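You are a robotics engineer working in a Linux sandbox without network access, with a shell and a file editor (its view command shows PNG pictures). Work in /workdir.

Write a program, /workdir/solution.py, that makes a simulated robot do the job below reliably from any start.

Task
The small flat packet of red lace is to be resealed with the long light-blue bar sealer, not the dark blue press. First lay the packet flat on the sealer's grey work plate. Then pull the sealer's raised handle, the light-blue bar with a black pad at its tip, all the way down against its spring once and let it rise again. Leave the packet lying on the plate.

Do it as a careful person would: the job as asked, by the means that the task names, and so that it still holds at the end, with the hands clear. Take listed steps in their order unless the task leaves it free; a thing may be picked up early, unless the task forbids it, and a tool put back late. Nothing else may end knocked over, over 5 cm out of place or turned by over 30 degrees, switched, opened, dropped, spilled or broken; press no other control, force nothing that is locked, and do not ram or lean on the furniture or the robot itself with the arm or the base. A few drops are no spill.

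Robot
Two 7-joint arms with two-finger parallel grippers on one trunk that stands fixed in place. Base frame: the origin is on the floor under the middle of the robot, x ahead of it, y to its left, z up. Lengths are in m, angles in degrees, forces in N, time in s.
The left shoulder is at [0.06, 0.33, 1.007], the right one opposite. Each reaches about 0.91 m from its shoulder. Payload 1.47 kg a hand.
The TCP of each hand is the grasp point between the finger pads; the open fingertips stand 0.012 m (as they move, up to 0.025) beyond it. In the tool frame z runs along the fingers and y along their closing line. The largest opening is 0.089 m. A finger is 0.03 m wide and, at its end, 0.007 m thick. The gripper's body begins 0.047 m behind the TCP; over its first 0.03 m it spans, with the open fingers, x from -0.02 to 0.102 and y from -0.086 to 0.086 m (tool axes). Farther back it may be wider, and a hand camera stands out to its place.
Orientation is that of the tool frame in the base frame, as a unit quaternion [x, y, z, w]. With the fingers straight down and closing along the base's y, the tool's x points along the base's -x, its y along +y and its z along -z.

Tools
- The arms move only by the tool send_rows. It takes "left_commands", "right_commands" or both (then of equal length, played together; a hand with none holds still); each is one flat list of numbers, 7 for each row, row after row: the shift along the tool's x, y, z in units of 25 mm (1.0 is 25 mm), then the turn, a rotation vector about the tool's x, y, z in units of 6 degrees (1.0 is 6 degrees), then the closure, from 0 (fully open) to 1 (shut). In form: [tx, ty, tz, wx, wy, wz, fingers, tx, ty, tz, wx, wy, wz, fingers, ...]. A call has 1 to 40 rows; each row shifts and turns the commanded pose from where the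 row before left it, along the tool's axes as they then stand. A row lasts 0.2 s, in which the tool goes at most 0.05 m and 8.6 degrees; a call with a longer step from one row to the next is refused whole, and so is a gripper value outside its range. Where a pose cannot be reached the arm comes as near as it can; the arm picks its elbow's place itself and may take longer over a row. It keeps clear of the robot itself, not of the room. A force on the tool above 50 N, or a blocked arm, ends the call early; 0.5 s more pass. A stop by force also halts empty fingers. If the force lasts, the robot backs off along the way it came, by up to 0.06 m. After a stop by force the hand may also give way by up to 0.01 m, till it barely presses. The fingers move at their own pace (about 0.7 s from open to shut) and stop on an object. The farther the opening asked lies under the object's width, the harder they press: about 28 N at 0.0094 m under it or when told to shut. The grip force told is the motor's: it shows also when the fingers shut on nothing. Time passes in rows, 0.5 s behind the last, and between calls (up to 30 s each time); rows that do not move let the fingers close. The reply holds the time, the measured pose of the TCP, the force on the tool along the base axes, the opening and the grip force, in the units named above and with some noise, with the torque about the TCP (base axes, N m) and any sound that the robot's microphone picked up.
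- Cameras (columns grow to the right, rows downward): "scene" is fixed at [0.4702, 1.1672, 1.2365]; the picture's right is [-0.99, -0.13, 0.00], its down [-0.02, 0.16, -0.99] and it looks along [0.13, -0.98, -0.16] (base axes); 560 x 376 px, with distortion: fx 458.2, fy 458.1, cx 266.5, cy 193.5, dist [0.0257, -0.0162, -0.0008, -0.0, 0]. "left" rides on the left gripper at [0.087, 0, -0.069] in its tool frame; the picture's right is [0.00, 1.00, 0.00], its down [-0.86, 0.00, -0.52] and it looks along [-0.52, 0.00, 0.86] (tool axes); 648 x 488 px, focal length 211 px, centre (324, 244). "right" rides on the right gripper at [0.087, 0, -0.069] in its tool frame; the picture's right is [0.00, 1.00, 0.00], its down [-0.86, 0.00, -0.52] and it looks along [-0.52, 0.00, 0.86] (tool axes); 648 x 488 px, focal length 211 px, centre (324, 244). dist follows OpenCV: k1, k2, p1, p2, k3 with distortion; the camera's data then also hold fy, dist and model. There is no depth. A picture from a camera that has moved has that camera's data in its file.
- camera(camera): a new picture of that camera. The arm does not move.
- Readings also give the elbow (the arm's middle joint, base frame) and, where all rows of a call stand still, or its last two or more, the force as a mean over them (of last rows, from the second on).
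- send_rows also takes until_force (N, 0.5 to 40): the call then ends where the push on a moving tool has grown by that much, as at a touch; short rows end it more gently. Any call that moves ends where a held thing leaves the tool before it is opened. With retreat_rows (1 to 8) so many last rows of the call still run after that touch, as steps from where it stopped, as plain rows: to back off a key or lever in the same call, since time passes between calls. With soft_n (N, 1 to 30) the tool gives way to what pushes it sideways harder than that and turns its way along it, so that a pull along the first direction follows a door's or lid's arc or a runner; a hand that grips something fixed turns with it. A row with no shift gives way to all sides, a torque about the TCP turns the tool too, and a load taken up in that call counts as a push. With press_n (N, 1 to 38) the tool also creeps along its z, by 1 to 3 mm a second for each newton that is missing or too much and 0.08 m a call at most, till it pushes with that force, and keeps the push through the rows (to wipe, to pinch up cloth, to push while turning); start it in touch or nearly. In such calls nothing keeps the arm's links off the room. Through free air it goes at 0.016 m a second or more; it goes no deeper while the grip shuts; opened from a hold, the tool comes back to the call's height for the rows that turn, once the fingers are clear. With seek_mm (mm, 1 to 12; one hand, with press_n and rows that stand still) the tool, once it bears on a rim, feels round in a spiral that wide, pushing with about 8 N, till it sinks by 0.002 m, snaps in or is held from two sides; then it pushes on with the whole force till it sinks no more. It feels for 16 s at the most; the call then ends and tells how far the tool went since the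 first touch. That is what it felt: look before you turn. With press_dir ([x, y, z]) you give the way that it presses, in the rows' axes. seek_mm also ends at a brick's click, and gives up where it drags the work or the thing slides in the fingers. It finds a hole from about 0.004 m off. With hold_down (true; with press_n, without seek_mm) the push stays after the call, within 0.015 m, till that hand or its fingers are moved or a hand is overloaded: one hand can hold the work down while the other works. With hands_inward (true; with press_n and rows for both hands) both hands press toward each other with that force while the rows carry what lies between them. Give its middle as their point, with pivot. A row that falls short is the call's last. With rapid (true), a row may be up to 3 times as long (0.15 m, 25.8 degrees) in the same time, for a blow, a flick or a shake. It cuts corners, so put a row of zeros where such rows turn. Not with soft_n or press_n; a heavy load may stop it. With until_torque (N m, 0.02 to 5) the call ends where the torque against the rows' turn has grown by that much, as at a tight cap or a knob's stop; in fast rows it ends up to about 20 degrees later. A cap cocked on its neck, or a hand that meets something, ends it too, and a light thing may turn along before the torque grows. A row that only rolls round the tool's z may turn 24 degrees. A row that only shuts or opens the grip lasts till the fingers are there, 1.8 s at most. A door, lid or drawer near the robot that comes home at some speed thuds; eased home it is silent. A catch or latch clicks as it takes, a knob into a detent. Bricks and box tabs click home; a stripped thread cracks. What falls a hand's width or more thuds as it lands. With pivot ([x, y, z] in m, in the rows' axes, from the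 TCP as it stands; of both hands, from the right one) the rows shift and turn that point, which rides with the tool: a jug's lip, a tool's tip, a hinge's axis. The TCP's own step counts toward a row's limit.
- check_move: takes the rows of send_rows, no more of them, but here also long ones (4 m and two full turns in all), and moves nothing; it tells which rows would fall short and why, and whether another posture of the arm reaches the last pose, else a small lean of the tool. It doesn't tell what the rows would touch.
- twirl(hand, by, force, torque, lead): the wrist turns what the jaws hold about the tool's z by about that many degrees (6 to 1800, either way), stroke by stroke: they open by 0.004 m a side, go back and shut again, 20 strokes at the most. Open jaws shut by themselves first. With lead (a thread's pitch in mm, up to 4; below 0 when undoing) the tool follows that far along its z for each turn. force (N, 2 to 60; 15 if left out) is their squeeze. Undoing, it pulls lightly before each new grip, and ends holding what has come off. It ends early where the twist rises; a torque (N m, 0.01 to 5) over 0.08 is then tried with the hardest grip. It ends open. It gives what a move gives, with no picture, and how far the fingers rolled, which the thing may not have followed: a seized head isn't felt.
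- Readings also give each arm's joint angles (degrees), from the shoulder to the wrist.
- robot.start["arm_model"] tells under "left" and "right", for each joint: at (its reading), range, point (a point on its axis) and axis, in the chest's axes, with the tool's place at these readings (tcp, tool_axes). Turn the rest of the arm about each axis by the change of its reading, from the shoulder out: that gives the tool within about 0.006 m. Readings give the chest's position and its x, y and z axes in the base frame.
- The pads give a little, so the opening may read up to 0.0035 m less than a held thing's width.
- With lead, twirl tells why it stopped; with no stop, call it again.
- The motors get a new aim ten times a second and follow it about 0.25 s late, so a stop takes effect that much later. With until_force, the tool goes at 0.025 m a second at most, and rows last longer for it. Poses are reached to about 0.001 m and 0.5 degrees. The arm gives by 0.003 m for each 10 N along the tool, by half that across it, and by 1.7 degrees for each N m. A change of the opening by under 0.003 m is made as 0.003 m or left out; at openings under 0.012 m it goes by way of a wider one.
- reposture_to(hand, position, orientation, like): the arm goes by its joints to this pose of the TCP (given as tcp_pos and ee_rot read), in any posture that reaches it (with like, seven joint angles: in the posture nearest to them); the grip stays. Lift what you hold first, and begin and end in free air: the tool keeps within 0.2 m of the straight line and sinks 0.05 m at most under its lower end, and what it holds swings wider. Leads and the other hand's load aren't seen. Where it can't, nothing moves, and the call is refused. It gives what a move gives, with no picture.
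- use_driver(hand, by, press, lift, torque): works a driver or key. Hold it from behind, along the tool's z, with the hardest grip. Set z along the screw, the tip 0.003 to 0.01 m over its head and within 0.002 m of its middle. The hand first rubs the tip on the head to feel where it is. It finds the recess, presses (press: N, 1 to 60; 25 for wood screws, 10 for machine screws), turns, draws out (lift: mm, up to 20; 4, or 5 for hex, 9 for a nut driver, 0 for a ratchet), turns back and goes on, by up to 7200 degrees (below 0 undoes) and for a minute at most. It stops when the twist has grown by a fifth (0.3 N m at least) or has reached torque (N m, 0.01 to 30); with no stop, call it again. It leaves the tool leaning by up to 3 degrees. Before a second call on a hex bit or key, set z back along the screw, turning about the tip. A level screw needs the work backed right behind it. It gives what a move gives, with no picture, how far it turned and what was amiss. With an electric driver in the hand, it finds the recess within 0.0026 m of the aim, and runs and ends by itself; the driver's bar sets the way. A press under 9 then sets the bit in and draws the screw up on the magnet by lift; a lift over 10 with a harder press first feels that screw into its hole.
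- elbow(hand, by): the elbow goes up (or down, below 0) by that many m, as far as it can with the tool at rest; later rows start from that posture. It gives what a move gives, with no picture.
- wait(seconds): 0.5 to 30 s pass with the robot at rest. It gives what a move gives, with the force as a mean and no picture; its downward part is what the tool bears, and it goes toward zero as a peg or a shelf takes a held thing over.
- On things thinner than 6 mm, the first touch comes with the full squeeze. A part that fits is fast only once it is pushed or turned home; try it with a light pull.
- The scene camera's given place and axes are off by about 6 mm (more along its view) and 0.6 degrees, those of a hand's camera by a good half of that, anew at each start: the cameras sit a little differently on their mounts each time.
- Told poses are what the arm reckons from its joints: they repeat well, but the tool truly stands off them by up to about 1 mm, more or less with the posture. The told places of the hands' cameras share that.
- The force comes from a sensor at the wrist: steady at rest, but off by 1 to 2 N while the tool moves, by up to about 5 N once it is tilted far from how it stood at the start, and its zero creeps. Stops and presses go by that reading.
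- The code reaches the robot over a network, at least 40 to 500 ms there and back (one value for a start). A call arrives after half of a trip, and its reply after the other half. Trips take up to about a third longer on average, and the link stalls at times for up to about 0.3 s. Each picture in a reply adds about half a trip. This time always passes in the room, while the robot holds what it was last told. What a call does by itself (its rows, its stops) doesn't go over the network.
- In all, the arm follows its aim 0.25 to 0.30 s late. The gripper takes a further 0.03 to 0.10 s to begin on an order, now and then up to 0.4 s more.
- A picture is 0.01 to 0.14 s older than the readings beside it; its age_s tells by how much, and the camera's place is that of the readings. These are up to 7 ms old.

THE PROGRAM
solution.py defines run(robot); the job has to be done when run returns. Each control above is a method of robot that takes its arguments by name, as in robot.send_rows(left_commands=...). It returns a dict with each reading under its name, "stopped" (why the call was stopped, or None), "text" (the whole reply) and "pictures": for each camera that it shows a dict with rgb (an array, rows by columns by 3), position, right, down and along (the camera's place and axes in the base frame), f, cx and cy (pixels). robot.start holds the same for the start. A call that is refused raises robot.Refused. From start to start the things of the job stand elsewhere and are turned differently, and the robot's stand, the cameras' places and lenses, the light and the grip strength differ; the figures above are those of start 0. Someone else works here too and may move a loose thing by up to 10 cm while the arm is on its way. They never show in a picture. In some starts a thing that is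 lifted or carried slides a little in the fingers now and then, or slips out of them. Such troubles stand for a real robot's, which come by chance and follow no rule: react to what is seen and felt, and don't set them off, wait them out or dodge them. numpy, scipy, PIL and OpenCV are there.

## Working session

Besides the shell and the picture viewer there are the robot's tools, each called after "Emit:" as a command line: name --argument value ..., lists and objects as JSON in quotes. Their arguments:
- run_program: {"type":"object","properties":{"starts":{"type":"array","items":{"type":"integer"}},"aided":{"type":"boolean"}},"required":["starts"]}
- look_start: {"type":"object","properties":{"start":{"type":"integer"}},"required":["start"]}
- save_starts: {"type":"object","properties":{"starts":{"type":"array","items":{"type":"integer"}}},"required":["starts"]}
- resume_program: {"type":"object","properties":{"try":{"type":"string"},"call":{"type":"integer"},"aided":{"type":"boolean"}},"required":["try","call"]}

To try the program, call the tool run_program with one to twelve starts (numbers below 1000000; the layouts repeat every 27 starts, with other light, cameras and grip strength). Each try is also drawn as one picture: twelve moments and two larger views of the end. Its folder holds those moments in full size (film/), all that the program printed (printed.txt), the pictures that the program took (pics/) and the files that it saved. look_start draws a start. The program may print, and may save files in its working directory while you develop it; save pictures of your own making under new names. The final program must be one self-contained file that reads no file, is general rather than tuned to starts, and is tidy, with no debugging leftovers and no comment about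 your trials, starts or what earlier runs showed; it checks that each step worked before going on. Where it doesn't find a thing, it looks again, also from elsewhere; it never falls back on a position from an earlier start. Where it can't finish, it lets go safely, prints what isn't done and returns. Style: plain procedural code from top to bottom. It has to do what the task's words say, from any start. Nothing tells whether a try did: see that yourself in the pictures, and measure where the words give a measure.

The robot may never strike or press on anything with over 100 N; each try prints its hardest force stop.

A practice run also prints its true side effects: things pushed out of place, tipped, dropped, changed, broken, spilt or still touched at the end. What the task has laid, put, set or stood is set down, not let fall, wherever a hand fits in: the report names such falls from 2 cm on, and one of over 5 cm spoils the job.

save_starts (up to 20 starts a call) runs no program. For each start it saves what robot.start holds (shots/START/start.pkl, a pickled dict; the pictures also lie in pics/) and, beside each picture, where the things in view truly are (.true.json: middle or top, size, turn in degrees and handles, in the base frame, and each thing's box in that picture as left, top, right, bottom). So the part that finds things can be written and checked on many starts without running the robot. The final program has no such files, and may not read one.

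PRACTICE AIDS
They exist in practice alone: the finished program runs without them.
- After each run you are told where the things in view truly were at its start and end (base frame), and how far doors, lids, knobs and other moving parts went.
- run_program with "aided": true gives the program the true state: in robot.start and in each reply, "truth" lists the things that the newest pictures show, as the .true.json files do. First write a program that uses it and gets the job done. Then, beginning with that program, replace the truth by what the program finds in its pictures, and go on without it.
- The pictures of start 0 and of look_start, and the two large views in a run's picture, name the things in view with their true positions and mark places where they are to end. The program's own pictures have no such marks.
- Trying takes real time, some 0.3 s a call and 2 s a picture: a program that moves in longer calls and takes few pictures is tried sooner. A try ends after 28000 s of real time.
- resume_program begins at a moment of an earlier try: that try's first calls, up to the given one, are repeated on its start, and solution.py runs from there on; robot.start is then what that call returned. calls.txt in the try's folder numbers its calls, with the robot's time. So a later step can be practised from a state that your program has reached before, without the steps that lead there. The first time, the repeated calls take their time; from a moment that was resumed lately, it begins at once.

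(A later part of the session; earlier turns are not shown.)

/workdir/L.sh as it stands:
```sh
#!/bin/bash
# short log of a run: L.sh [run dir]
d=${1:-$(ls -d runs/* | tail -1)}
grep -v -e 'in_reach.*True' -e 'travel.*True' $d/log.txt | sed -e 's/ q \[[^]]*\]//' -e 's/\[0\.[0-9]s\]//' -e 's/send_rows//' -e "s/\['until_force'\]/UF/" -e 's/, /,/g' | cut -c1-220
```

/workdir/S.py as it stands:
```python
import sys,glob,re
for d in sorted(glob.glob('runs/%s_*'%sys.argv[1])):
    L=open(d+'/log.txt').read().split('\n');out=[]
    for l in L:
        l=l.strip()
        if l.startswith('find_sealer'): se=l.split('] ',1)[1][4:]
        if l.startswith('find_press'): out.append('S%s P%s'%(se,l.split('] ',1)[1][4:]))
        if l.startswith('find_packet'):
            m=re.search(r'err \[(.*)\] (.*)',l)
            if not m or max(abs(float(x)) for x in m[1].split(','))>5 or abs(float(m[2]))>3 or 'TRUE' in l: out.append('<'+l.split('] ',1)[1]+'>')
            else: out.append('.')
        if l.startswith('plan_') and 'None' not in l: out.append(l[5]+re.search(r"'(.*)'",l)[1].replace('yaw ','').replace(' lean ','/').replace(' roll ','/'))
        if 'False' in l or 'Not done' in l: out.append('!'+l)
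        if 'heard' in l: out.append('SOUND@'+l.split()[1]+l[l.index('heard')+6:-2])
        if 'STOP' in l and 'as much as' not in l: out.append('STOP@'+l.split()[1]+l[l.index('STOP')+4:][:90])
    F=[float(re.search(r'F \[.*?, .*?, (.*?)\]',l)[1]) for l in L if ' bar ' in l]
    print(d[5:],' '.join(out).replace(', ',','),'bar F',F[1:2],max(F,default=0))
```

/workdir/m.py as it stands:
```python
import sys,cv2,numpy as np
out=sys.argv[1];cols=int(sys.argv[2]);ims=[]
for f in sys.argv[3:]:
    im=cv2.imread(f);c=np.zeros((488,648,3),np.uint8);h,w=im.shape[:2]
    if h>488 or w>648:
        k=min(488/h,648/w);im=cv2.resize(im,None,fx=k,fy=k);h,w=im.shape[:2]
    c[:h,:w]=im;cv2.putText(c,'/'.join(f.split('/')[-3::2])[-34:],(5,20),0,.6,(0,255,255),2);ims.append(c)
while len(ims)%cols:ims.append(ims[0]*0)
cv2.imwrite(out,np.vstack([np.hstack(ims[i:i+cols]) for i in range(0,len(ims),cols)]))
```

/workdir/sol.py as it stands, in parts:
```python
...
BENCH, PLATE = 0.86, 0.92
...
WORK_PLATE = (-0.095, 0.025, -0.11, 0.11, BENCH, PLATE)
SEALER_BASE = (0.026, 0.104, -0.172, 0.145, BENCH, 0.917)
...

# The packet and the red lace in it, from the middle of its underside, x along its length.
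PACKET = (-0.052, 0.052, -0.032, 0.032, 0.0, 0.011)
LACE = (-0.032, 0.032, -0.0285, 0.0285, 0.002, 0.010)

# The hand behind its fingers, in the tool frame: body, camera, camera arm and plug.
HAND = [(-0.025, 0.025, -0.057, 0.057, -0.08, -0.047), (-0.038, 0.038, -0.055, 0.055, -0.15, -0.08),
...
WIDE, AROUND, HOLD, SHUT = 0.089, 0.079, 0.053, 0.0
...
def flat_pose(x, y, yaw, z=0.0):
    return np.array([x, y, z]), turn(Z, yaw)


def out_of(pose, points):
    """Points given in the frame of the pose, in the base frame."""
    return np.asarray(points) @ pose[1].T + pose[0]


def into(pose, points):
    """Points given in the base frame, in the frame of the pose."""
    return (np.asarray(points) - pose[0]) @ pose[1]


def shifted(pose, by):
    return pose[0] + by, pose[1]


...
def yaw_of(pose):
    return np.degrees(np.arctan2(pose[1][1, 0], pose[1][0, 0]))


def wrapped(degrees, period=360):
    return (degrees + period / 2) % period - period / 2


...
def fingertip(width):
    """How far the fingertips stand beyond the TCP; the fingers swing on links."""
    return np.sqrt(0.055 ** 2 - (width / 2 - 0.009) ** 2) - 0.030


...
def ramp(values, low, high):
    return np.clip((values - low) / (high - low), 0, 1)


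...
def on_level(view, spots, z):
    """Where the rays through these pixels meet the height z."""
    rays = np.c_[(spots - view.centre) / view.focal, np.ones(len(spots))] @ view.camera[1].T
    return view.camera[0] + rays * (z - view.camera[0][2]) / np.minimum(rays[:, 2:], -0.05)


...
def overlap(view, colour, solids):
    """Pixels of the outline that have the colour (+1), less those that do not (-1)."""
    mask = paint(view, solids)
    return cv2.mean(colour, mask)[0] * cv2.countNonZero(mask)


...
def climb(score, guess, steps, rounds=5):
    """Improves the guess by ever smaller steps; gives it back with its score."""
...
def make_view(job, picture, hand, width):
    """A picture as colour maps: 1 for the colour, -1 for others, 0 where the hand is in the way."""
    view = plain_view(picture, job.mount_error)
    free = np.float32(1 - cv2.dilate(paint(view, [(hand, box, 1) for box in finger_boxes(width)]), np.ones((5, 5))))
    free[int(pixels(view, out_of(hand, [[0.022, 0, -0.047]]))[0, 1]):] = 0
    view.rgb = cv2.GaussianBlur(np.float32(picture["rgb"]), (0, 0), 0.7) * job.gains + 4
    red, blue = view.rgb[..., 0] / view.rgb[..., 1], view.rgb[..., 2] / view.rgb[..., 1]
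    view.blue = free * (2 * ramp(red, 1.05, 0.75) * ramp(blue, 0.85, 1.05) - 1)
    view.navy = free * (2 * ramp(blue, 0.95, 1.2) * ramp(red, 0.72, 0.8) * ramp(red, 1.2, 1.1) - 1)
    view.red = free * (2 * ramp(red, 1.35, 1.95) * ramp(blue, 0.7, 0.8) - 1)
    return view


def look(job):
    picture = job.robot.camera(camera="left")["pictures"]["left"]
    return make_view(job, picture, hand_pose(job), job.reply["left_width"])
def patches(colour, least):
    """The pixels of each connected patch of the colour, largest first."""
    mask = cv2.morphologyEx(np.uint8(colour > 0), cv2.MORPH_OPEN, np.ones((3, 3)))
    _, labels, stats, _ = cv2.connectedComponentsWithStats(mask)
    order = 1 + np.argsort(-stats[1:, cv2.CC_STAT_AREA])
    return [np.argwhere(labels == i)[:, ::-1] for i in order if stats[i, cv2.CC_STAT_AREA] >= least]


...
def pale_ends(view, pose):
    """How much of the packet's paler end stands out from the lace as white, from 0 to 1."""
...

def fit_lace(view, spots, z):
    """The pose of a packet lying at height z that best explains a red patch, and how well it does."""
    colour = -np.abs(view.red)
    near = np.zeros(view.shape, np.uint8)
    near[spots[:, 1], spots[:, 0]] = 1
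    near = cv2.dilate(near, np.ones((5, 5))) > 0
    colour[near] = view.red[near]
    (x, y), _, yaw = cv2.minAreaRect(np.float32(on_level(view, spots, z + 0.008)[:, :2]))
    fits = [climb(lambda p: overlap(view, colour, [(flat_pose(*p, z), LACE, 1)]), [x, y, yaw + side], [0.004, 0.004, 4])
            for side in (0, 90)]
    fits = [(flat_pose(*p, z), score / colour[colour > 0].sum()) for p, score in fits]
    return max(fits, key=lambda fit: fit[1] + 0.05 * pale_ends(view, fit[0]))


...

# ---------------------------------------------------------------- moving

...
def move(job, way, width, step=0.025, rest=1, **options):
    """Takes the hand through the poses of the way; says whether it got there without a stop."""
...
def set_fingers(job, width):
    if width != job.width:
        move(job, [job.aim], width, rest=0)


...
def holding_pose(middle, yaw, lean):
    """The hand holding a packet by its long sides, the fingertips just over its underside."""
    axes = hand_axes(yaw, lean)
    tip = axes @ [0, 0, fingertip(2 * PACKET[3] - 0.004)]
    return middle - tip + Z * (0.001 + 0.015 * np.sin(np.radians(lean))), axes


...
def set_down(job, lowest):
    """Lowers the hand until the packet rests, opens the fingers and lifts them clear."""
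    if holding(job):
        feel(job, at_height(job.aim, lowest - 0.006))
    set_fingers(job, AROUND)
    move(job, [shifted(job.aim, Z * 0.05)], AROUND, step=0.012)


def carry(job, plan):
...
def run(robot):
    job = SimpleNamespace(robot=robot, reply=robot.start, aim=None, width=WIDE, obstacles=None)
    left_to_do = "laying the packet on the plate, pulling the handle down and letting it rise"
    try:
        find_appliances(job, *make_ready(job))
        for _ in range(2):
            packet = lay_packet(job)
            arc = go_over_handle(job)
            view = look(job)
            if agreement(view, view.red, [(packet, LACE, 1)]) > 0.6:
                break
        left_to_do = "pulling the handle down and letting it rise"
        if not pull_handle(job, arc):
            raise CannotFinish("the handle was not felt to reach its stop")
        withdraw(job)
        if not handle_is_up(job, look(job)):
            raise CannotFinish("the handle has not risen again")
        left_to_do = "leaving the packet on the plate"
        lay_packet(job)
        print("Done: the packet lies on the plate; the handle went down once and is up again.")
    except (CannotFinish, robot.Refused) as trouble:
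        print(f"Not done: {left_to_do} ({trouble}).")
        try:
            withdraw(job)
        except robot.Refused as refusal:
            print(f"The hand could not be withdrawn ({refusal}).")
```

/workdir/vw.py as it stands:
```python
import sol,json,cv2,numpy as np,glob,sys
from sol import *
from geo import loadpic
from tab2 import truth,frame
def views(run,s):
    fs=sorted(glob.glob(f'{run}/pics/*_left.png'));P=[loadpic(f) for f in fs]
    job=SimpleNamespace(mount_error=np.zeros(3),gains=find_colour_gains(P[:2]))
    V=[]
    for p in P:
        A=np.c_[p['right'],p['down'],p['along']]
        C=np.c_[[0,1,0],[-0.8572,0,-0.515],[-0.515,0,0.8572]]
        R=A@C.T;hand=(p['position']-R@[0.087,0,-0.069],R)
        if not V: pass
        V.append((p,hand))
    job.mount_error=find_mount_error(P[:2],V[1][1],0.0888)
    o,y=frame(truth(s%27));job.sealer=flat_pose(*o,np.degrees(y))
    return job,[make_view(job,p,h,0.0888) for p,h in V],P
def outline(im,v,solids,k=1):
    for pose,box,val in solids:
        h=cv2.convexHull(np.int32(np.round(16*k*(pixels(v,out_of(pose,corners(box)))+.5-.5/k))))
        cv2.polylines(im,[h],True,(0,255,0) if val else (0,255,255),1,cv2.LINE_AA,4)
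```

```bash
cd /workdir && python3 S.py 016; ls runs/016*/pics/*left.png | tr '\n' ' '
```

```text
016_start0 S[-0.4,-1.0,0.0] -0.9 P[-1.6,-2.5,0.0] -1.9 . c5/0/-0 . c3/0/-0 . c3/0/-0 <None TRUE [-0.06,-0.113,0.924] tilt 0 yaw -96.0> <None TRUE [-0.06,-0.113,0.924] tilt 0 yaw -96.0> <None TRUE [-0.06,-0.113,0.924] tilt 0 yaw -96.0> <None TRUE [-0.06,-0.113,0.924] tilt 0 yaw -96.0> <None TRUE [-0.06,-0.113,0.924] tilt 0 yaw -96.0> <None TRUE [-0.06,-0.113,0.924] tilt 0 yaw -96.0> !Not done: laying the packet on the plate,pulling the handle down and letting it rise (the packet is nowhere to be seen). bar F [] 0
016_start22 S[1.6,2.4,0.0] -0.3 P[0.6,-1.1,0.0] -0.8 . c4/0/-0 . c4/0/-0 <None TRUE [-0.066,-0.131,0.941] tilt 0 yaw 93.0> <None TRUE [-0.066,-0.131,0.941] tilt 0 yaw 93.0> <None TRUE [-0.066,-0.131,0.941] tilt 0 yaw 93.0> <None TRUE [-0.066,-0.131,0.941] tilt 0 yaw 93.0> <None TRUE [-0.066,-0.131,0.941] tilt 0 yaw 93.0> <None TRUE [-0.066,-0.131,0.941] tilt 0 yaw 93.0> !Not done: laying the packet on the plate,pulling the handle down and letting it rise (the packet is nowhere to be seen). bar F [] 0
016_start6 S[1.4,2.1,0.0] -0.6 P[-2.0,-1.8,0.0] -1.6 . c-32/0/-0 . c-32/0/-0 !grip[0.0s] False . c-28/0/-0 . c-28/0/-0 <None TRUE [-0.062,-0.121,0.941] tilt 0 yaw -95.0> <None TRUE [-0.062,-0.121,0.941] tilt 0 yaw -95.0> <None TRUE [-0.062,-0.121,0.941] tilt 0 yaw -95.0> <None TRUE [-0.062,-0.121,0.941] tilt 0 yaw -95.0> <None TRUE [-0.062,-0.121,0.941] tilt 0 yaw -95.0> <None TRUE [-0.062,-0.121,0.941] tilt 0 yaw -95.0> !Not done: laying the packet on the plate,pulling the handle down and letting it rise (the packet is nowhere to be seen). bar F [] 0
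runs/016_start0/pics/000_left.png runs/016_start0/pics/005_left.png runs/016_start0/pics/007_left.png runs/016_start0/pics/010_left.png runs/016_start0/pics/014_left.png runs/016_start0/pics/018_left.png runs/016_start0/pics/032_left.png runs/016_start0/pics/034_left.png runs/016_start0/pics/036_left.png runs/016_start0/pics/039_left.png runs/016_start0/pics/041_left.png runs/016_start0/pics/044_left.png runs/016_start22/pics/000_left.png runs/016_start22/pics/005_left.png runs/016_start22/pics/007_left.png runs/016_start22/pics/009_left.png runs/016_start22/pics/014_left.png runs/016_start22/pics/028_left.png runs/016_start22/pics/030_left.png runs/016_start22/pics/032_left.png runs/016_start22/pics/035_left.png runs/016_start22/pics/037_left.png runs/016_start22/pics/040_left.png runs/016_start6/pics/000_left.png runs/016_start6/pics/005_left.png runs/016_start6/pics/007_left.png runs/016_start6/pics/009_left.png runs/016_start6/pics/014_left.png runs/016_start6/pics/027_left.png runs/016_start6/pics/031_left.png runs/016_start6/pics/045_left.png runs/016_start6/pics/047_left.png runs/016_start6/pics/049_left.png runs/016_start6/pics/052_left.png runs/016_start6/pics/054_left.png runs/016_start6/pics/057_left.png 
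```

```bash
cd /workdir && python3 m.py view/a.png 2 runs/016_start22/pics/0{28,32}_left.png runs/016_start6/pics/0{45,49}_left.png runs/016_start0/pics/0{32,34}_left.png; ./L.sh runs/016_start22 | sed -n 16,24p;  ./L.sh runs/016_start6 | sed -n 14,24p
```

```text
t 16.8  n=2  p [0.2995,0.237,0.9316] F [0.0,0.1,0.1] w 0.0788 g 0   
t 19.4  n=10 UF p [0.2994,0.2371,0.8817] F [-0.2,0.0,0.0] w 0.0788 g 0   
t 20.5  n=1  p [0.2997,0.237,0.8831] F [-0.4,0.2,3.1] w 0.0553 g 6   
t 21.6 wait n=0  p [0.2997,0.237,0.8831] F [-0.6,0.0,3.2] w 0.0553 g 6   
  grip True
t 26.6  n=22  p [0.4125,0.3784,0.9589] F [-0.1,-0.2,0.0] w 0.0553 g 5   
t 27.6  n=1  p [0.4125,0.3783,0.9589] F [-0.1,0.0,0.0] w 0.0788 g 0   
t 29.1  n=4  p [0.4121,0.3783,1.0098] F [0.1,0.2,0.1] w 0.0788 g 0   
t 31.5  n=9  p [0.3492,0.2968,1.1598] F [-0.3,-0.1,0.0] w 0.0788 g 0   
  find_packet at [-0.253,-0.18,0.86] yaw -32 err [1.0,-1.0,0.0] -1.4
  plan_carry ('yaw -32 lean 0 roll -0',[[-0.253,-0.18,0.882],[-0.253,-0.18,0.918],[-0.109,-0.25,0.918],[-0.109,-0.25,0.96],[-0.029,-0.04,0.96],[-0.029,-0.04,0.942]])
t 17.2  n=2  p [0.3121,0.3227,0.9322] F [-0.1,-0.1,0.1] w 0.0787 g 0   
t 20.0  n=11 UF p [0.3115,0.3224,0.8814] F [0.0,0.1,0.4] w 0.0787 g 0   
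t 21.0  n=1  p [0.3115,0.3223,0.8825] F [-0.3,-0.5,2.8] w 0.0533 g 1   
t 22.1 wait n=0  p [0.3115,0.3223,0.8825] F [-0.3,-0.6,2.7] w 0.0533 g 0   
  grip False
t 23.1  n=1  p [0.3117,0.3223,0.8815] F [-0.1,-0.1,0.3] w 0.0790 g 0   
t 24.9  n=6  p [0.311,0.3223,0.9314] F [-0.4,-0.2,0.0] w 0.0790 g 0   
t 27.9  n=12  p [0.4303,0.2826,1.16] F [-0.1,0.0,0.1] w 0.0790 g 0   
t 28.9  n=1  p [0.4302,0.2827,1.1599] F [-0.3,-0.1,-0.1] w 0.0887 g 0   
```

View /workdir/view/a.png

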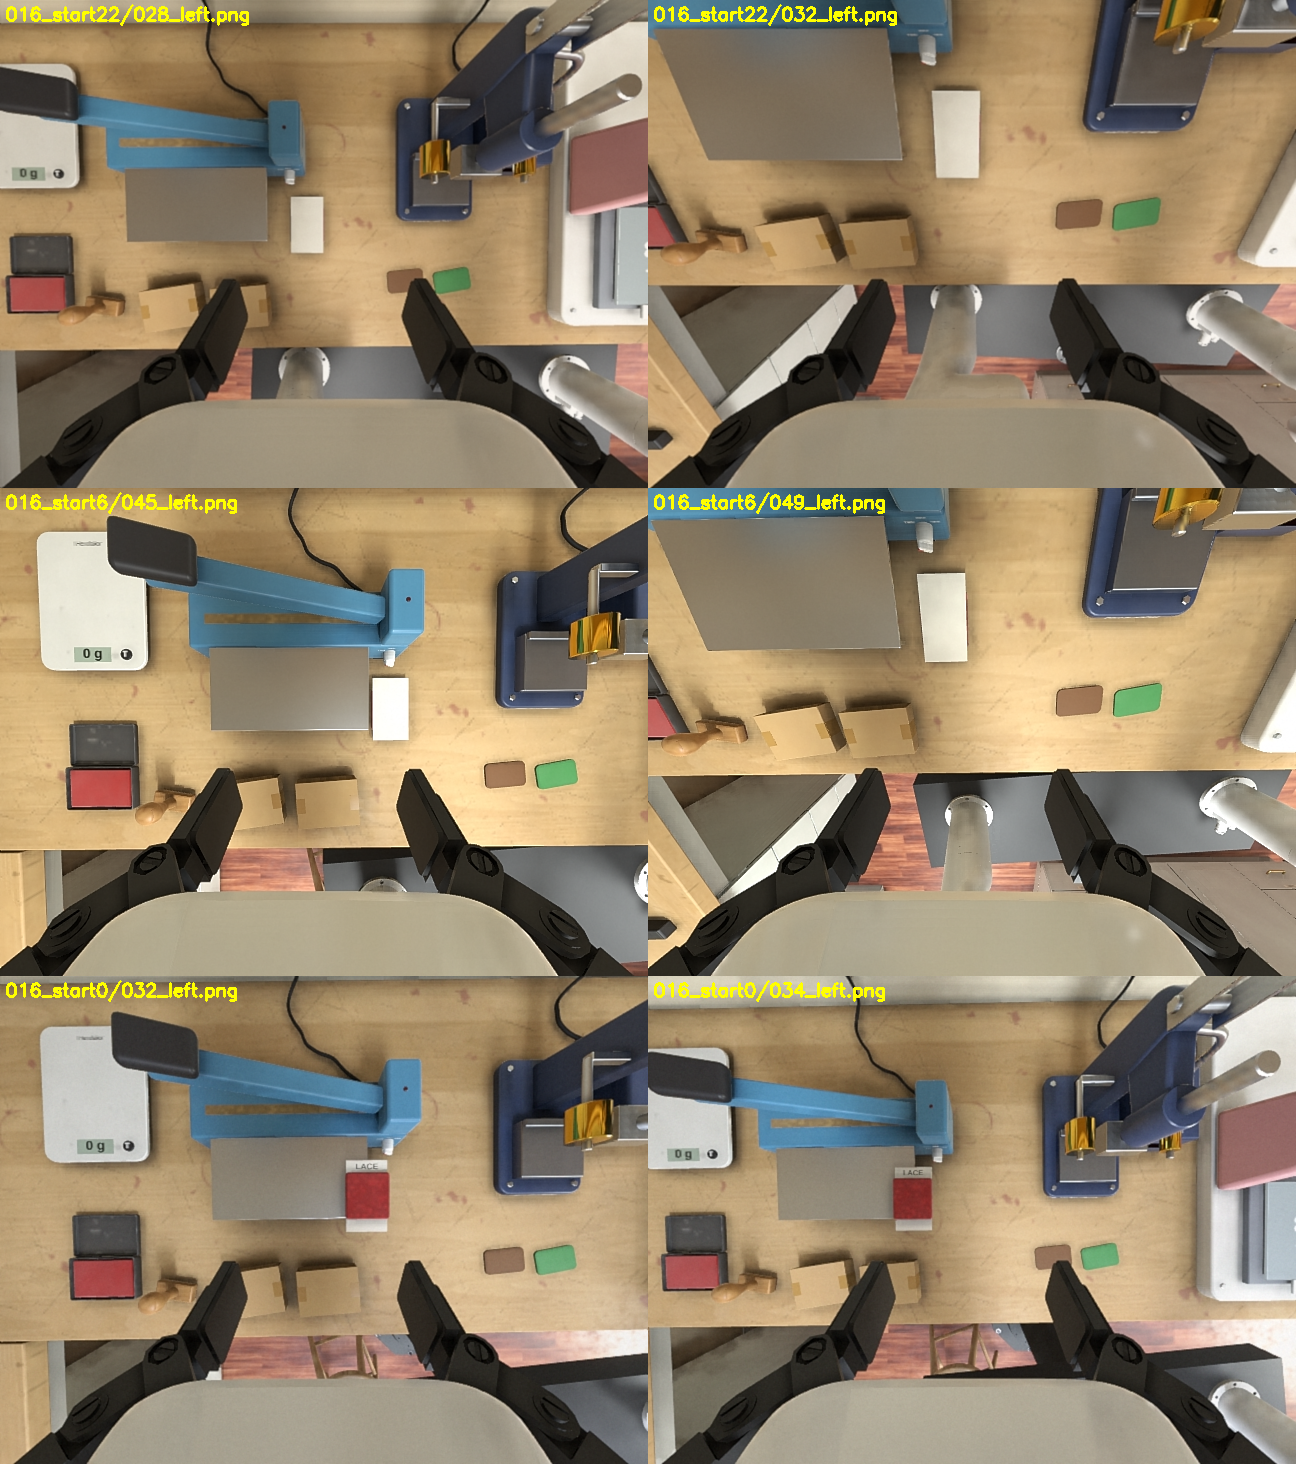

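```bash
cd /workdir && ./L.sh runs/016_start6 | sed -n 25,26p; python3 - <<'EOF'
s=open('sol.py').read()
def sub(a,b):
    global s
    assert s.count(a)==1,(s.count(a),a)
    s=s.replace(a,b)
def between(a,b,new):
    global s
    i=s.index(a);j=s.index(b,i) if b else len(s)
    s=s[:i]+new+s[j:]
sub('''# The packet and the red lace in it, from the middle of its underside, x along its length.
''','''# The packet, the red lace in it and its white back when that is uppermost; x is along its length.
''')
sub('''LACE = (-0.032, 0.032, -0.0285, 0.0285, 0.002, 0.010)
''','''LACE = (-0.032, 0.032, -0.0285, 0.0285, 0.002, 0.010)
BACK = (-0.05, 0.05, -0.029, 0.029, 0.008, 0.009)
''')
sub('''    view.red = free * (2 * ramp(red, 1.35, 1.95) * ramp(blue, 0.7, 0.8) - 1)
''','''    view.red = free * (2 * ramp(red, 1.35, 1.95) * ramp(blue, 0.7, 0.8) - 1)
    # White is what is pale, narrow like the packet and brighter than its surroundings.
    span = int(0.085 * view.focal / max(view.camera[0][2] - PLATE, 0.12))
    around = cv2.morphologyEx(view.rgb[..., 2], cv2.MORPH_OPEN, np.ones((span, span), np.uint8))
    view.white = free * (2 * ramp(view.rgb[..., 2] / around, 1.1, 1.3) * ramp(blue, 0.76, 0.86) * ramp(red, 0.8, 0.9) - 1)
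''')
between('def fit_lace(','# ---------------------------------------------------------------- moving','''def fit_patch(view, colour, spots, box, z):
    """Two poses at height z, a quarter turn apart, for the box to explain a patch; with how well they do."""
    near = np.zeros(view.shape, np.uint8)
    near[spots[:, 1], spots[:, 0]] = 1
    colour = np.where(cv2.dilate(near, np.ones((5, 5))), colour, -np.abs(colour))
    (x, y), _, yaw = cv2.minAreaRect(np.float32(on_level(view, spots, z + 0.008)[:, :2]))
    fits = [climb(lambda p: overlap(view, colour, [(flat_pose(*p, z), box, 1)]), [x, y, yaw + side], [0.004, 0.004, 4])
            for side in (0, 90)]
    return [(flat_pose(*p, z), score / colour[colour > 0].sum()) for p, score in fits]


def beyond_plate(job, point):
    """How far the point is outside the plate and the sealer's base behind it; below 0 inside."""
    x, y, _ = into(job.sealer, point)
    return max(WORK_PLATE[0] - x, x - SEALER_BASE[1], WORK_PLATE[2] - y, y - WORK_PLATE[3])


def flat_fits(job, view, colour, box):
    """All ways in which the box, flat on the bench or the plate, explains a patch of the colour."""
    size = (box[1] - box[0]) * (box[3] - box[2])
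    fits = []
    for spots, z in product(patches(colour, 120)[:12], (BENCH, PLATE)):
        outside = beyond_plate(job, on_level(view, spots, PLATE + 0.008).mean(axis=0))
        area = cv2.contourArea(cv2.convexHull(np.float32(on_level(view, spots, z + 0.008)[:, :2])))
        if 0.4 * size < area < 1.65 * size and (outside > -0.005 if z == BENCH else outside < 0.012):
            fits += [(pose, fit) for pose, fit in fit_patch(view, colour, spots, box, z) if fit > 0.8]
    return fits


def find_packet(job, view):
    """The pose of the packet lying flat on the bench or the plate, or None.

    Near where the fingers last let it go, it may also have fallen on its face.
    """
    fits = [(pose, fit + 0.05 * pale) for pose, fit in flat_fits(job, view, view.red, LACE)
            if (pale := pale_ends(view, pose)) > 0.5]
    if not fits and job.let_go_at is not None:
        fits = [(pose, fit) for pose, fit in flat_fits(job, view, view.white, BACK)
                if np.linalg.norm(pose[0][:2] - job.let_go_at[:2]) < 0.2]
    return max(fits, key=lambda fit: fit[1])[0] if fits else None


''')
sub('''    set_fingers(job, AROUND)
    move(job, [shifted(job.aim, Z * 0.05)], AROUND, step=0.012)
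''','''    set_fingers(job, AROUND)
    job.let_go_at = job.aim[0]
    move(job, [shifted(job.aim, Z * 0.05)], AROUND, step=0.012)
''')
sub('width=WIDE, obstacles=None)','width=WIDE, obstacles=None, let_go_at=None)')
sub('''    tip = axes @ [0, 0, fingertip(2 * PACKET[3] - 0.004)]
    return middle - tip + Z * (0.001 + 0.015''','''    tip = axes @ [0, 0, fingertip(HOLD)]
    return middle - tip + Z * (0.001 + 0.015''')
open('sol.py','w').write(s)
EOF
cat > t16.py <<'EOF'
from vw import *
ims=[]
for run,s,idx in (('runs/016_start22',22,range(5,11)),('runs/016_start6',6,range(7,13)),('runs/016_start0',0,range(6,12))):
    job,V,P=views(run,s);job.let_go_at=out_of(job.sealer,[-.06,-.12,0])
    for i in idx:
        r=find_packet(job,V[i]);print(s,i,r and (np.round(into(job.sealer,r[0]),3),round(wrapped(yaw_of(r)-yaw_of(job.sealer),180))),[round(f,2) for _,f in flat_fits(job,V[i],V[i].white,BACK)])
    ims.append(np.hstack([np.uint8((V[i].white+1)*127) for i in (idx[0],idx[2])]))
cv2.imwrite('view/a.png',np.vstack(ims[:2]))
# false alarms in all other pictures
for run in sorted(glob.glob('runs/01[235]_*')):
    job,V,P=views(run,int(run.split('start')[1]))
    for i,v in enumerate(V):
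        for p,f in flat_fits(job,v,v.white,BACK): print('false',run,i,np.round(into(job.sealer,p[0]),3),round(f,2))
EOF
python3 t16.py
```

```text
  find_packet at [-0.167,-0.228,0.86] yaw -28 err [4.0,0.0,0.0] 1.4
  plan_carry ('yaw -28 lean 0 roll -0',[[-0.167,-0.228,0.882],[-0.167,-0.228,0.918],[-0.109,-0.25,0.918],[-0.109,-0.25,0.96],[-0.029,-0.04,0.96],[-0.029,-0.04,0.942]])
22 5 (array([-0.063, -0.176,  0.86 ]), 2) [np.float32(0.91), np.float32(0.95), np.float32(0.95), np.float32(0.81), np.float32(0.81)]
22 6 (array([-0.062, -0.176,  0.86 ]), 0) [np.float32(0.82), np.float32(0.82), np.float32(0.94), np.float32(0.96), np.float32(0.96)]
22 7 (array([-0.062, -0.175,  0.86 ]), 0) [np.float32(0.93), np.float32(0.93), np.float32(0.88), np.float32(0.84), np.float32(0.9), np.float32(0.9)]
22 8 (array([-0.063, -0.177,  0.86 ]), 1) [np.float32(0.93), np.float32(0.82)]
22 9 (array([-0.061, -0.174,  0.86 ]), 0) [np.float32(0.93), np.float32(0.93), np.float32(0.82), np.float32(0.82), np.float32(0.96), np.float32(0.96)]
22 10 (array([-0.063, -0.176,  0.86 ]), 0) [np.float32(0.92)]
6 7 (array([-0.058, -0.161,  0.86 ]), 0) [np.float32(0.81), np.float32(0.93), np.float32(0.96), np.float32(0.96)]
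6 8 (array([-0.058, -0.161,  0.86 ]), 0) [np.float32(0.96), np.float32(0.86), np.float32(0.87)]
6 9 (array([-0.058, -0.162,  0.86 ]), 0) [np.float32(0.94), np.float32(0.92), np.float32(0.92)]
6 10 (array([-0.058, -0.16 ,  0.86 ]), -1) [np.float32(0.96), np.float32(0.84)]
6 11 None [np.float32(0.81), np.float32(0.97), np.float32(0.97)]
6 12 (array([-0.057, -0.161,  0.86 ]), 0) [np.float32(0.93), np.float32(0.93)]
0 6 (array([-0.062, -0.112,  0.92 ]), -1) [np.float32(0.8), np.float32(0.94), np.float32(0.94), np.float32(0.81)]
0 7 (array([-0.061, -0.114,  0.92 ]), -1) [np.float32(0.8), np.float32(0.8), np.float32(0.91), np.float32(0.91), np.float32(0.83)]
0 8 (array([-0.062, -0.114,  0.92 ]), -1) [np.float32(0.98), np.float32(0.93), np.float32(0.82)]
0 9 None [np.float32(0.82)]
0 10 (array([-0.061, -0.111,  0.92 ]), -1) [np.float32(0.86), np.float32(0.84), np.float32(0.89)]
0 11 (array([-0.062, -0.115,  0.92 ]), -1) []
false runs/012_start22 0 [-0.195  0.325  0.86 ] 0.92
false runs/012_start22 1 [-0.188  0.327  0.86 ] 0.86
false runs/012_start22 1 [-0.113  0.321  0.86 ] 0.94
false runs/012_start22 2 [-0.363  0.405  0.86 ] 0.82
false runs/012_start22 2 [-0.344 -0.04   0.86 ] 0.83
false runs/012_start22 3 [-0.204 -0.266  0.86 ] 0.87
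false runs/012_start22 3 [-0.21  -0.542  0.86 ] 0.9
false runs/012_start22 3 [-0.21  -0.542  0.86 ] 0.9
false runs/012_start22 4 [-0.214 -0.495  0.86 ] 0.91
false runs/012_start22 4 [-0.322 -0.038  0.86 ] 0.89
false runs/012_start22 4 [-0.322 -0.04   0.86 ] 0.89
false runs/012_start22 4 [-0.302 -0.523  0.86 ] 0.99
false runs/012_start22 5 [-0.084 -0.365  0.86 ] 0.83
false runs/012_start22 6 [-0.111  0.32   0.86 ] 0.95
false runs/012_start22 6 [-0.111  0.32   0.86 ] 0.95
false runs/012_start22 7 [-0.19   0.321  0.86 ] 0.84
false runs/012_start22 7 [-0.19   0.321  0.86 ] 0.84
false runs/012_start22 7 [-0.111  0.321  0.86 ] 0.93
false runs/012_start22 7 [-0.111  0.322  0.86 ] 0.92
false runs/012_start22 7 [-0.326 -0.2    0.86 ] 0.83
false runs/013_start0 1 [-0.116  0.319  0.86 ] 0.93
false runs/013_start0 1 [-0.116  0.319  0.86 ] 0.93
false runs/013_start0 1 [-0.189  0.331  0.86 ] 0.85
false runs/013_start0 2 [-0.328 -0.072  0.86 ] 0.85
false runs/013_start0 3 [-0.257 -0.234  0.86 ] 0.84
false runs/013_start0 3 [-0.254 -0.502  0.86 ] 0.87
false runs/013_start0 3 [-0.262 -0.514  0.86 ] 0.95
false runs/013_start0 5 [-0.33   0.346  0.86 ] 0.97
false runs/013_start0 6 [-0.19   0.321  0.86 ] 0.83
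false runs/013_start0 6 [-0.189  0.327  0.86 ] 0.84
false runs/013_start0 6 [-0.112  0.316  0.86 ] 0.94
false runs/013_start0 6 [-0.112  0.316  0.86 ] 0.94
false runs/013_start0 7 [-0.113  0.318  0.86 ] 0.98
false runs/013_start0 7 [-0.113  0.318  0.86 ] 0.98
false runs/013_start0 7 [ 0.119 -0.377  0.86 ] 0.84
false runs/013_start0 7 [ 0.119 -0.377  0.86 ] 0.84
false runs/013_start1 1 [-0.193  0.326  0.86 ] 0.81
false runs/013_start1 1 [-0.193  0.326  0.86 ] 0.81
false runs/013_start1 1 [-0.118  0.316  0.86 ] 0.93
false runs/013_start1 1 [-0.118  0.316  0.86 ] 0.93
false runs/013_start1 1 [-0.342 -0.848  0.86 ] 0.92
false runs/013_start1 1 [-0.342 -0.848  0.86 ] 0.92
false runs/013_start1 1 [-0.33  -0.305  0.86 ] 0.92
false runs/013_start1 1 [-0.33  -0.305  0.86 ] 0.92
false runs/013_start1 2 [-0.116  0.316  0.86 ] 0.95
false runs/013_start1 2 [-0.356  0.399  0.86 ] 0.94
false runs/013_start1 2 [-0.345 -0.841  0.86 ] 0.86
false runs/013_start1 3 [ 0.043 -0.275  0.86 ] 0.84
false runs/013_start1 3 [ 0.329 -0.177  0.86 ] 0.86
false runs/013_start1 5 [-0.117  0.316  0.86 ] 0.95
false runs/013_start1 5 [-0.117  0.316  0.86 ] 0.95
false runs/013_start1 5 [-0.361  0.398  0.86 ] 0.92
false runs/013_start1 5 [-0.382  0.294  0.86 ] 0.92
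false runs/013_start1 5 [-0.384  0.297  0.86 ] 0.91
false runs/013_start1 8 [-0.193  0.315  0.86 ] 0.84
false runs/013_start1 8 [-0.115  0.317  0.86 ] 0.95
false runs/013_start1 8 [-0.115  0.317  0.86 ] 0.95
false runs/013_start1 12 [-0.351 -0.523  0.86 ] 0.81
false runs/013_start1 12 [-0.351 -0.523  0.86 ] 0.81
false runs/013_start1 12 [-0.115  0.316  0.86 ] 0.94
false runs/013_start1 12 [-0.115  0.316  0.86 ] 0.94
false runs/013_start1 12 [ 0.122 -0.376  0.86 ] 0.84
false runs/013_start1 13 [-0.193  0.321  0.86 ] 0.8
false runs/013_start1 13 [-0.116  0.317  0.86 ] 0.94
false runs/013_start1 13 [-0.116  0.317  0.86 ] 0.94
false runs/013_start1 13 [ 0.121 -0.375  0.86 ] 0.81
false runs/013_start1 13 [ 0.121 -0.375  0.86 ] 0.81
false runs/013_start12 0 [-0.603  0.166  0.86 ] 0.81
false runs/013_start12 0 [-0.609  0.166  0.86 ] 0.86
false runs/013_start12 1 [-0.449 -0.312  0.86 ] 0.81
false runs/013_start12 2 [-0.186  0.331  0.86 ] 0.83
false runs/013_start12 2 [-0.186  0.331  0.86 ] 0.83
false runs/013_start12 2 [-0.11   0.316  0.86 ] 0.93
false runs/013_start12 2 [-0.109  0.317  0.86 ] 0.93
false runs/013_start12 3 [ 0.476 -0.647  0.86 ] 0.91
false runs/013_start12 3 [ 0.466 -0.669  0.86 ] 0.86
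false runs/013_start12 4 [ 0.037 -0.261  0.86 ] 0.85
false runs/013_start14 1 [-0.36  -0.301  0.86 ] 0.95
false runs/013_start14 1 [-0.36  -0.301  0.86 ] 0.95
false runs/013_start14 2 [-0.115  0.31   0.86 ] 0.95
false runs/013_start14 2 [-0.115  0.31   0.86 ] 0.95
false runs/013_start14 2 [-0.329  0.127  0.86 ] 0.91
false runs/013_start21 0 [-0.19   0.325  0.86 ] 0.88
false runs/013_start21 0 [-0.116  0.319  0.86 ] 0.91
false runs/013_start21 1 [-0.005 -0.429  0.86 ] 0.82
false runs/013_start21 1 [-0.005 -0.429  0.86 ] 0.82
false runs/013_start21 1 [-0.193  0.324  0.86 ] 0.81
false runs/013_start21 1 [-0.192  0.324  0.86 ] 0.81
false runs/013_start21 1 [-0.118  0.317  0.86 ] 0.96
false runs/013_start21 2 [-0.117  0.314  0.86 ] 0.95
false runs/013_start21 2 [-0.117  0.314  0.86 ] 0.95
false runs/013_start21 2 [-0.334 -0.568  0.86 ] 0.89
false runs/013_start21 2 [-0.334 -0.566  0.86 ] 0.89
false runs/013_start21 2 [-0.343 -0.029  0.86 ] 0.81
false runs/013_start21 2 [-0.351 -0.05   0.86 ] 0.83
false runs/013_start21 2 [-0.349 -0.812  0.86 ] 0.96
false runs/013_start21 6 [-0.04  -0.101  0.92 ] 0.91
false runs/013_start21 6 [-0.105 -0.249  0.86 ] 0.87
false runs/013_start21 7 [-0.124 -0.256  0.86 ] 0.87
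false runs/013_start21 8 [-0.032 -0.385  0.86 ] 0.93
false runs/013_start21 8 [-0.012 -0.364  0.86 ] 0.82
false runs/013_start21 8 [-0.123 -0.425  0.86 ] 0.82
false runs/013_start21 10 [-0.195  0.321  0.86 ] 0.83
false runs/013_start21 10 [-0.116  0.317  0.86 ] 0.95
false runs/013_start21 10 [-0.116  0.317  0.86 ] 0.95
false runs/013_start21 11 [-0.351 -0.005  0.86 ] 0.85
false runs/013_start21 11 [-0.115  0.318  0.86 ] 0.97
false runs/013_start6 0 [-0.191  0.326  0.86 ] 0.87
false runs/013_start6 0 [-0.12   0.319  0.86 ] 0.94
false runs/013_start6 0 [-0.12   0.319  0.86 ] 0.94
false runs/013_start6 1 [-0.188  0.331  0.86 ] 0.85
false runs/013_start6 1 [-0.188  0.331  0.86 ] 0.85
false runs/013_start6 1 [-0.112  0.323  0.86 ] 0.96
false runs/013_start6 1 [-0.112  0.323  0.86 ] 0.96
false runs/013_start6 1 [-0.38  -0.263  0.86 ] 0.85
false runs/013_start6 2 [-0.406  0.298  0.86 ] 0.81
false runs/013_start6 2 [-0.382  0.28   0.86 ] 0.89
false runs/013_start6 2 [-0.357  0.408  0.86 ] 0.85
false runs/013_start6 6 [-0.111  0.323  0.86 ] 0.95
false runs/013_start6 6 [-0.111  0.323  0.86 ] 0.95
false runs/013_start6 7 [-0.189  0.323  0.86 ] 0.81
false runs/013_start6 7 [-0.111  0.321  0.86 ] 0.96
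false runs/015_start29 1 [-0.186  0.332  0.86 ] 0.88
false runs/015_start29 1 [-0.186  0.332  0.86 ] 0.88
false runs/015_start29 1 [-0.111  0.323  0.86 ] 0.93
false runs/015_start29 1 [-0.334 -0.31   0.86 ] 0.9
false runs/015_start29 2 [-0.345 -0.067  0.86 ] 0.9
false runs/015_start29 3 [-0.187  0.339  0.86 ] 0.81
false runs/015_start29 3 [-0.187  0.339  0.86 ] 0.81
false runs/015_start29 3 [-0.11   0.325  0.86 ] 0.94
false runs/015_start29 3 [-0.11   0.325  0.86 ] 0.94
false runs/015_start29 3 [-0.344 -0.068  0.86 ] 0.91
false runs/015_start29 5 [-0.11   0.324  0.86 ] 0.95
false runs/015_start29 5 [-0.328 -0.045  0.86 ] 0.82
false runs/015_start29 5 [-0.344 -0.066  0.86 ] 0.9
false runs/015_start29 7 [-0.11   0.324  0.86 ] 0.94
false runs/015_start29 7 [-0.328 -0.045  0.86 ] 0.81
false runs/015_start29 7 [-0.344 -0.067  0.86 ] 0.91
false runs/015_start29 8 [-0.102  0.024  0.86 ] 0.8
false runs/015_start29 8 [-0.306  0.236  0.86 ] 0.96
false runs/015_start29 8 [-0.306  0.236  0.86 ] 0.96
false runs/015_start29 9 [-0.11   0.324  0.86 ] 0.91
false runs/015_start29 9 [-0.345 -0.068  0.86 ] 0.92
false runs/015_start29 9 [-0.339 -0.819  0.86 ] 0.9
false runs/015_start29 11 [-0.108  0.321  0.86 ] 0.95
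false runs/015_start29 11 [-0.344  0.008  0.86 ] 0.83
false runs/015_start29 13 [-0.188  0.329  0.86 ] 0.82
false runs/015_start29 13 [-0.345  0.007  0.86 ] 0.82
false runs/015_start29 14 [-0.191  0.324  0.86 ] 0.82
false runs/015_start29 14 [-0.191  0.324  0.86 ] 0.82
false runs/015_start29 14 [-0.109  0.321  0.86 ] 0.94
false runs/015_start29 14 [-0.109  0.321  0.86 ] 0.94
false runs/015_start30 0 [-0.193  0.324  0.86 ] 0.83
false runs/015_start30 0 [-0.125  0.315  0.86 ] 0.86
false runs/015_start30 1 [-0.346 -0.837  0.86 ] 0.95
false runs/015_start30 1 [-0.346 -0.837  0.86 ] 0.95
false runs/015_start30 2 [-0.113  0.319  0.86 ] 0.97
false runs/015_start30 2 [-0.113  0.319  0.86 ] 0.97
false runs/015_start30 2 [-0.348 -0.071  0.86 ] 0.92
false runs/015_start30 2 [-0.335 -0.556  0.86 ] 0.87
false runs/015_start30 3 [-0.115  0.319  0.86 ] 0.94
false runs/015_start30 3 [-0.115  0.319  0.86 ] 0.94
false runs/015_start30 3 [-0.347 -0.071  0.86 ] 0.93
false runs/015_start30 3 [-0.333 -0.565  0.86 ] 0.9
false runs/015_start30 4 [ 0.125 -0.276  0.86 ] 0.9
false runs/015_start30 4 [ 0.125 -0.276  0.86 ] 0.9
false runs/015_start30 5 [-0.195  0.321  0.86 ] 0.8
false runs/015_start30 5 [-0.191  0.319  0.86 ] 0.8
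false runs/015_start30 5 [-0.345  0.003  0.86 ] 0.81
false runs/015_start30 5 [-0.114  0.32   0.86 ] 0.95
false runs/015_start30 7 [-0.192  0.32   0.86 ] 0.8
false runs/015_start30 7 [-0.346  0.003  0.86 ] 0.84
false runs/015_start30 7 [-0.114  0.319  0.86 ] 0.95
false runs/015_start30 7 [-0.114  0.319  0.86 ] 0.95
false runs/015_start30 8 [-0.347  0.005  0.86 ] 0.84
false runs/015_start30 8 [-0.114  0.321  0.86 ] 0.94
false runs/015_start32 1 [-0.192  0.33   0.86 ] 0.82
false runs/015_start32 1 [-0.192  0.33   0.86 ] 0.82
false runs/015_start32 1 [-0.117  0.32   0.86 ] 0.96
false runs/015_start32 1 [-0.117  0.32   0.86 ] 0.96
false runs/015_start32 1 [-0.354 -0.286  0.86 ] 0.95
false runs/015_start32 1 [-0.354 -0.286  0.86 ] 0.95
false runs/015_start32 1 [-0.392  0.239  0.86 ] 0.82
false runs/015_start32 2 [-0.353 -0.058  0.86 ] 0.81
false runs/015_start32 2 [-0.356  0.41   0.86 ] 0.85
false runs/015_start32 2 [-0.391  0.306  0.86 ] 0.88
false runs/015_start32 3 [-0.115  0.32   0.86 ] 0.93
false runs/015_start32 3 [-0.115  0.32   0.86 ] 0.93
false runs/015_start32 3 [-0.352 -0.058  0.86 ] 0.81
false runs/015_start32 3 [-0.368  0.409  0.86 ] 0.86
false runs/015_start32 3 [-0.388  0.303  0.86 ] 0.81
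false runs/015_start32 4 [ 0.019 -0.257  0.86 ] 0.83
false runs/015_start32 5 [-0.116  0.319  0.86 ] 0.92
false runs/015_start32 5 [-0.353 -0.058  0.86 ] 0.82
false runs/015_start32 5 [-0.366  0.41   0.86 ] 0.86
false runs/015_start32 5 [-0.388  0.306  0.86 ] 0.82
false runs/015_start32 7 [-0.116  0.318  0.86 ] 0.94
false runs/015_start32 10 [-0.116  0.32   0.86 ] 0.92
false runs/015_start32 10 [ 0.111 -0.372  0.86 ] 0.86
false runs/015_start32 10 [ 0.111 -0.372  0.86 ] 0.86
false runs/015_start37 0 [-0.615  0.14   0.86 ] 0.83
false runs/015_start37 0 [-0.615  0.14   0.86 ] 0.83
false runs/015_start37 1 [-0.531 -0.298  0.86 ] 0.81
false runs/015_start37 2 [-0.33  -0.069  0.86 ] 0.82
false runs/015_start37 2 [-0.33  -0.069  0.86 ] 0.82
false runs/015_start37 2 [-0.364  0.27   0.86 ] 0.83
false runs/015_start37 3 [-0.331 -0.07   0.86 ] 0.85
false runs/015_start37 3 [-0.331 -0.07   0.86 ] 0.85
false runs/015_start37 3 [-0.111  0.317  0.86 ] 0.92
false runs/015_start37 3 [-0.111  0.317  0.86 ] 0.92
false runs/015_start37 3 [-0.358  0.406  0.86 ] 0.81
false runs/015_start37 5 [-0.111  0.317  0.86 ] 0.95
false runs/015_start37 5 [-0.33 -0.07  0.86] 0.86
false runs/015_start37 5 [-0.33 -0.07  0.86] 0.86
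false runs/015_start37 5 [-0.358  0.406  0.86 ] 0.91
false runs/015_start37 6 [-0.125 -0.256  0.86 ] 0.85
false runs/015_start37 7 [-0.187  0.322  0.86 ] 0.8
false runs/015_start37 7 [-0.188  0.32   0.86 ] 0.81
false runs/015_start37 7 [-0.111  0.32   0.86 ] 0.97
false runs/015_start37 7 [-0.111  0.32   0.86 ] 0.97
false runs/015_start37 9 [-0.112  0.319  0.86 ] 0.94
false runs/015_start37 10 [ 0.005 -0.428  0.86 ] 0.95
false runs/015_start37 10 [ 0.005 -0.428  0.86 ] 0.95
false runs/015_start37 11 [-0.111  0.318  0.86 ] 0.95
false runs/015_start37 12 [-0.111  0.319  0.86 ] 0.96
false runs/015_start37 12 [-0.111  0.319  0.86 ] 0.96
false runs/015_start39 1 [ 0.006 -0.431  0.86 ] 0.87
false runs/015_start39 1 [-0.112  0.32   0.86 ] 0.94
false runs/015_start39 1 [-0.112  0.32   0.86 ] 0.94
false runs/015_start39 1 [-0.186  0.332  0.86 ] 0.88
false runs/015_start39 1 [-0.184  0.334  0.86 ] 0.88
false runs/015_start39 2 [-0.108  0.322  0.86 ] 0.91
false runs/015_start39 2 [-0.108  0.322  0.86 ] 0.91
false runs/015_start39 3 [-0.109  0.321  0.86 ] 0.91
false runs/015_start39 3 [-0.361  0.41   0.86 ] 0.81
false runs/015_start39 4 [ 0.446 -0.631  0.86 ] 0.93
false runs/015_start39 5 [-0.33  -0.069  0.86 ] 0.82
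false runs/015_start39 5 [-0.108  0.323  0.86 ] 0.92
false runs/015_start39 5 [-0.108  0.323  0.86 ] 0.92
false runs/015_start39 5 [-0.361  0.408  0.86 ] 0.81
false runs/015_start39 6 [ 0.014 -0.264  0.86 ] 0.85
false runs/015_start39 6 [ 0.014 -0.264  0.86 ] 0.85
false runs/015_start39 6 [-0.292 -0.814  0.86 ] 0.91
false runs/015_start39 7 [-0.332 -0.069  0.86 ] 0.81
false runs/015_start39 7 [-0.109  0.323  0.86 ] 0.92
false runs/015_start39 7 [-0.109  0.323  0.86 ] 0.92
false runs/015_start39 7 [-0.365  0.409  0.86 ] 0.81
false runs/015_start39 8 [0.054 0.053 0.86 ] 0.91
false runs/015_start39 9 [-0.109  0.318  0.86 ] 0.95
false runs/015_start39 9 [-0.109  0.318  0.86 ] 0.95
false runs/015_start39 11 [-0.109  0.32   0.86 ] 0.91
false runs/015_start39 11 [-0.109  0.32   0.86 ] 0.91
false runs/015_start39 12 [-0.109  0.319  0.86 ] 0.97
false runs/015_start39 12 [-0.109  0.319  0.86 ] 0.97
false runs/015_start39 12 [ 0.115 -0.377  0.86 ] 0.83
false runs/015_start39 12 [ 0.115 -0.377  0.86 ] 0.83
false runs/015_start41 1 [-0.192  0.32   0.86 ] 0.91
false runs/015_start41 1 [-0.192  0.32   0.86 ] 0.91
false runs/015_start41 1 [-0.12   0.314  0.86 ] 0.84
false runs/015_start41 1 [-0.12   0.314  0.86 ] 0.84
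false runs/015_start41 1 [-0.362 -0.297  0.86 ] 0.93
false runs/015_start41 1 [-0.362 -0.297  0.86 ] 0.93
false runs/015_start41 2 [-0.19   0.324  0.86 ] 0.82
false runs/015_start41 2 [-0.19   0.321  0.86 ] 0.81
false runs/015_start41 2 [-0.114  0.312  0.86 ] 0.95
false runs/015_start41 2 [-0.114  0.312  0.86 ] 0.95
false runs/015_start41 2 [-0.34  -0.551  0.86 ] 0.9
false runs/015_start41 2 [-0.338 -0.549  0.86 ] 0.89
false runs/015_start41 3 [-0.191  0.325  0.86 ] 0.82
false runs/015_start41 3 [-0.191  0.325  0.86 ] 0.82
false runs/015_start41 3 [-0.115  0.312  0.86 ] 0.94
false runs/015_start41 3 [-0.331 -0.535  0.86 ] 0.83
false runs/015_start41 3 [-0.34  -0.553  0.86 ] 0.9
false runs/015_start41 5 [-0.19   0.325  0.86 ] 0.82
false runs/015_start41 5 [-0.19   0.324  0.86 ] 0.83
false runs/015_start41 5 [-0.115  0.312  0.86 ] 0.96
false runs/015_start41 5 [-0.341 -0.552  0.86 ] 0.91
false runs/015_start41 6 [-0.113 -0.264  0.86 ] 0.84
false runs/015_start41 6 [-0.113 -0.264  0.86 ] 0.84
false runs/015_start41 7 [-0.195  0.322  0.86 ] 0.87
false runs/015_start41 7 [-0.193  0.318  0.86 ] 0.88
false runs/015_start41 7 [-0.117  0.316  0.86 ] 0.87
false runs/015_start41 7 [-0.349  0.     0.86 ] 0.84
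false runs/015_start41 8 [-0.111  0.319  0.86 ] 0.99
false runs/015_start41 8 [-0.134  0.34   0.86 ] 0.98
false runs/015_start41 9 [-0.191  0.316  0.86 ] 0.85
false runs/015_start41 9 [-0.193  0.321  0.86 ] 0.84
false runs/015_start41 9 [-0.115  0.315  0.86 ] 0.98
false runs/015_start41 9 [-0.115  0.315  0.86 ] 0.98
false runs/015_start41 9 [-0.35 -0.    0.86] 0.84
false runs/015_start41 10 [-0.192  0.319  0.86 ] 0.87
false runs/015_start41 10 [-0.192  0.319  0.86 ] 0.87
false runs/015_start41 10 [-0.114  0.315  0.86 ] 0.98
false runs/015_start41 10 [-0.114  0.315  0.86 ] 0.98
false runs/015_start41 10 [-0.349  0.     0.86 ] 0.83
```

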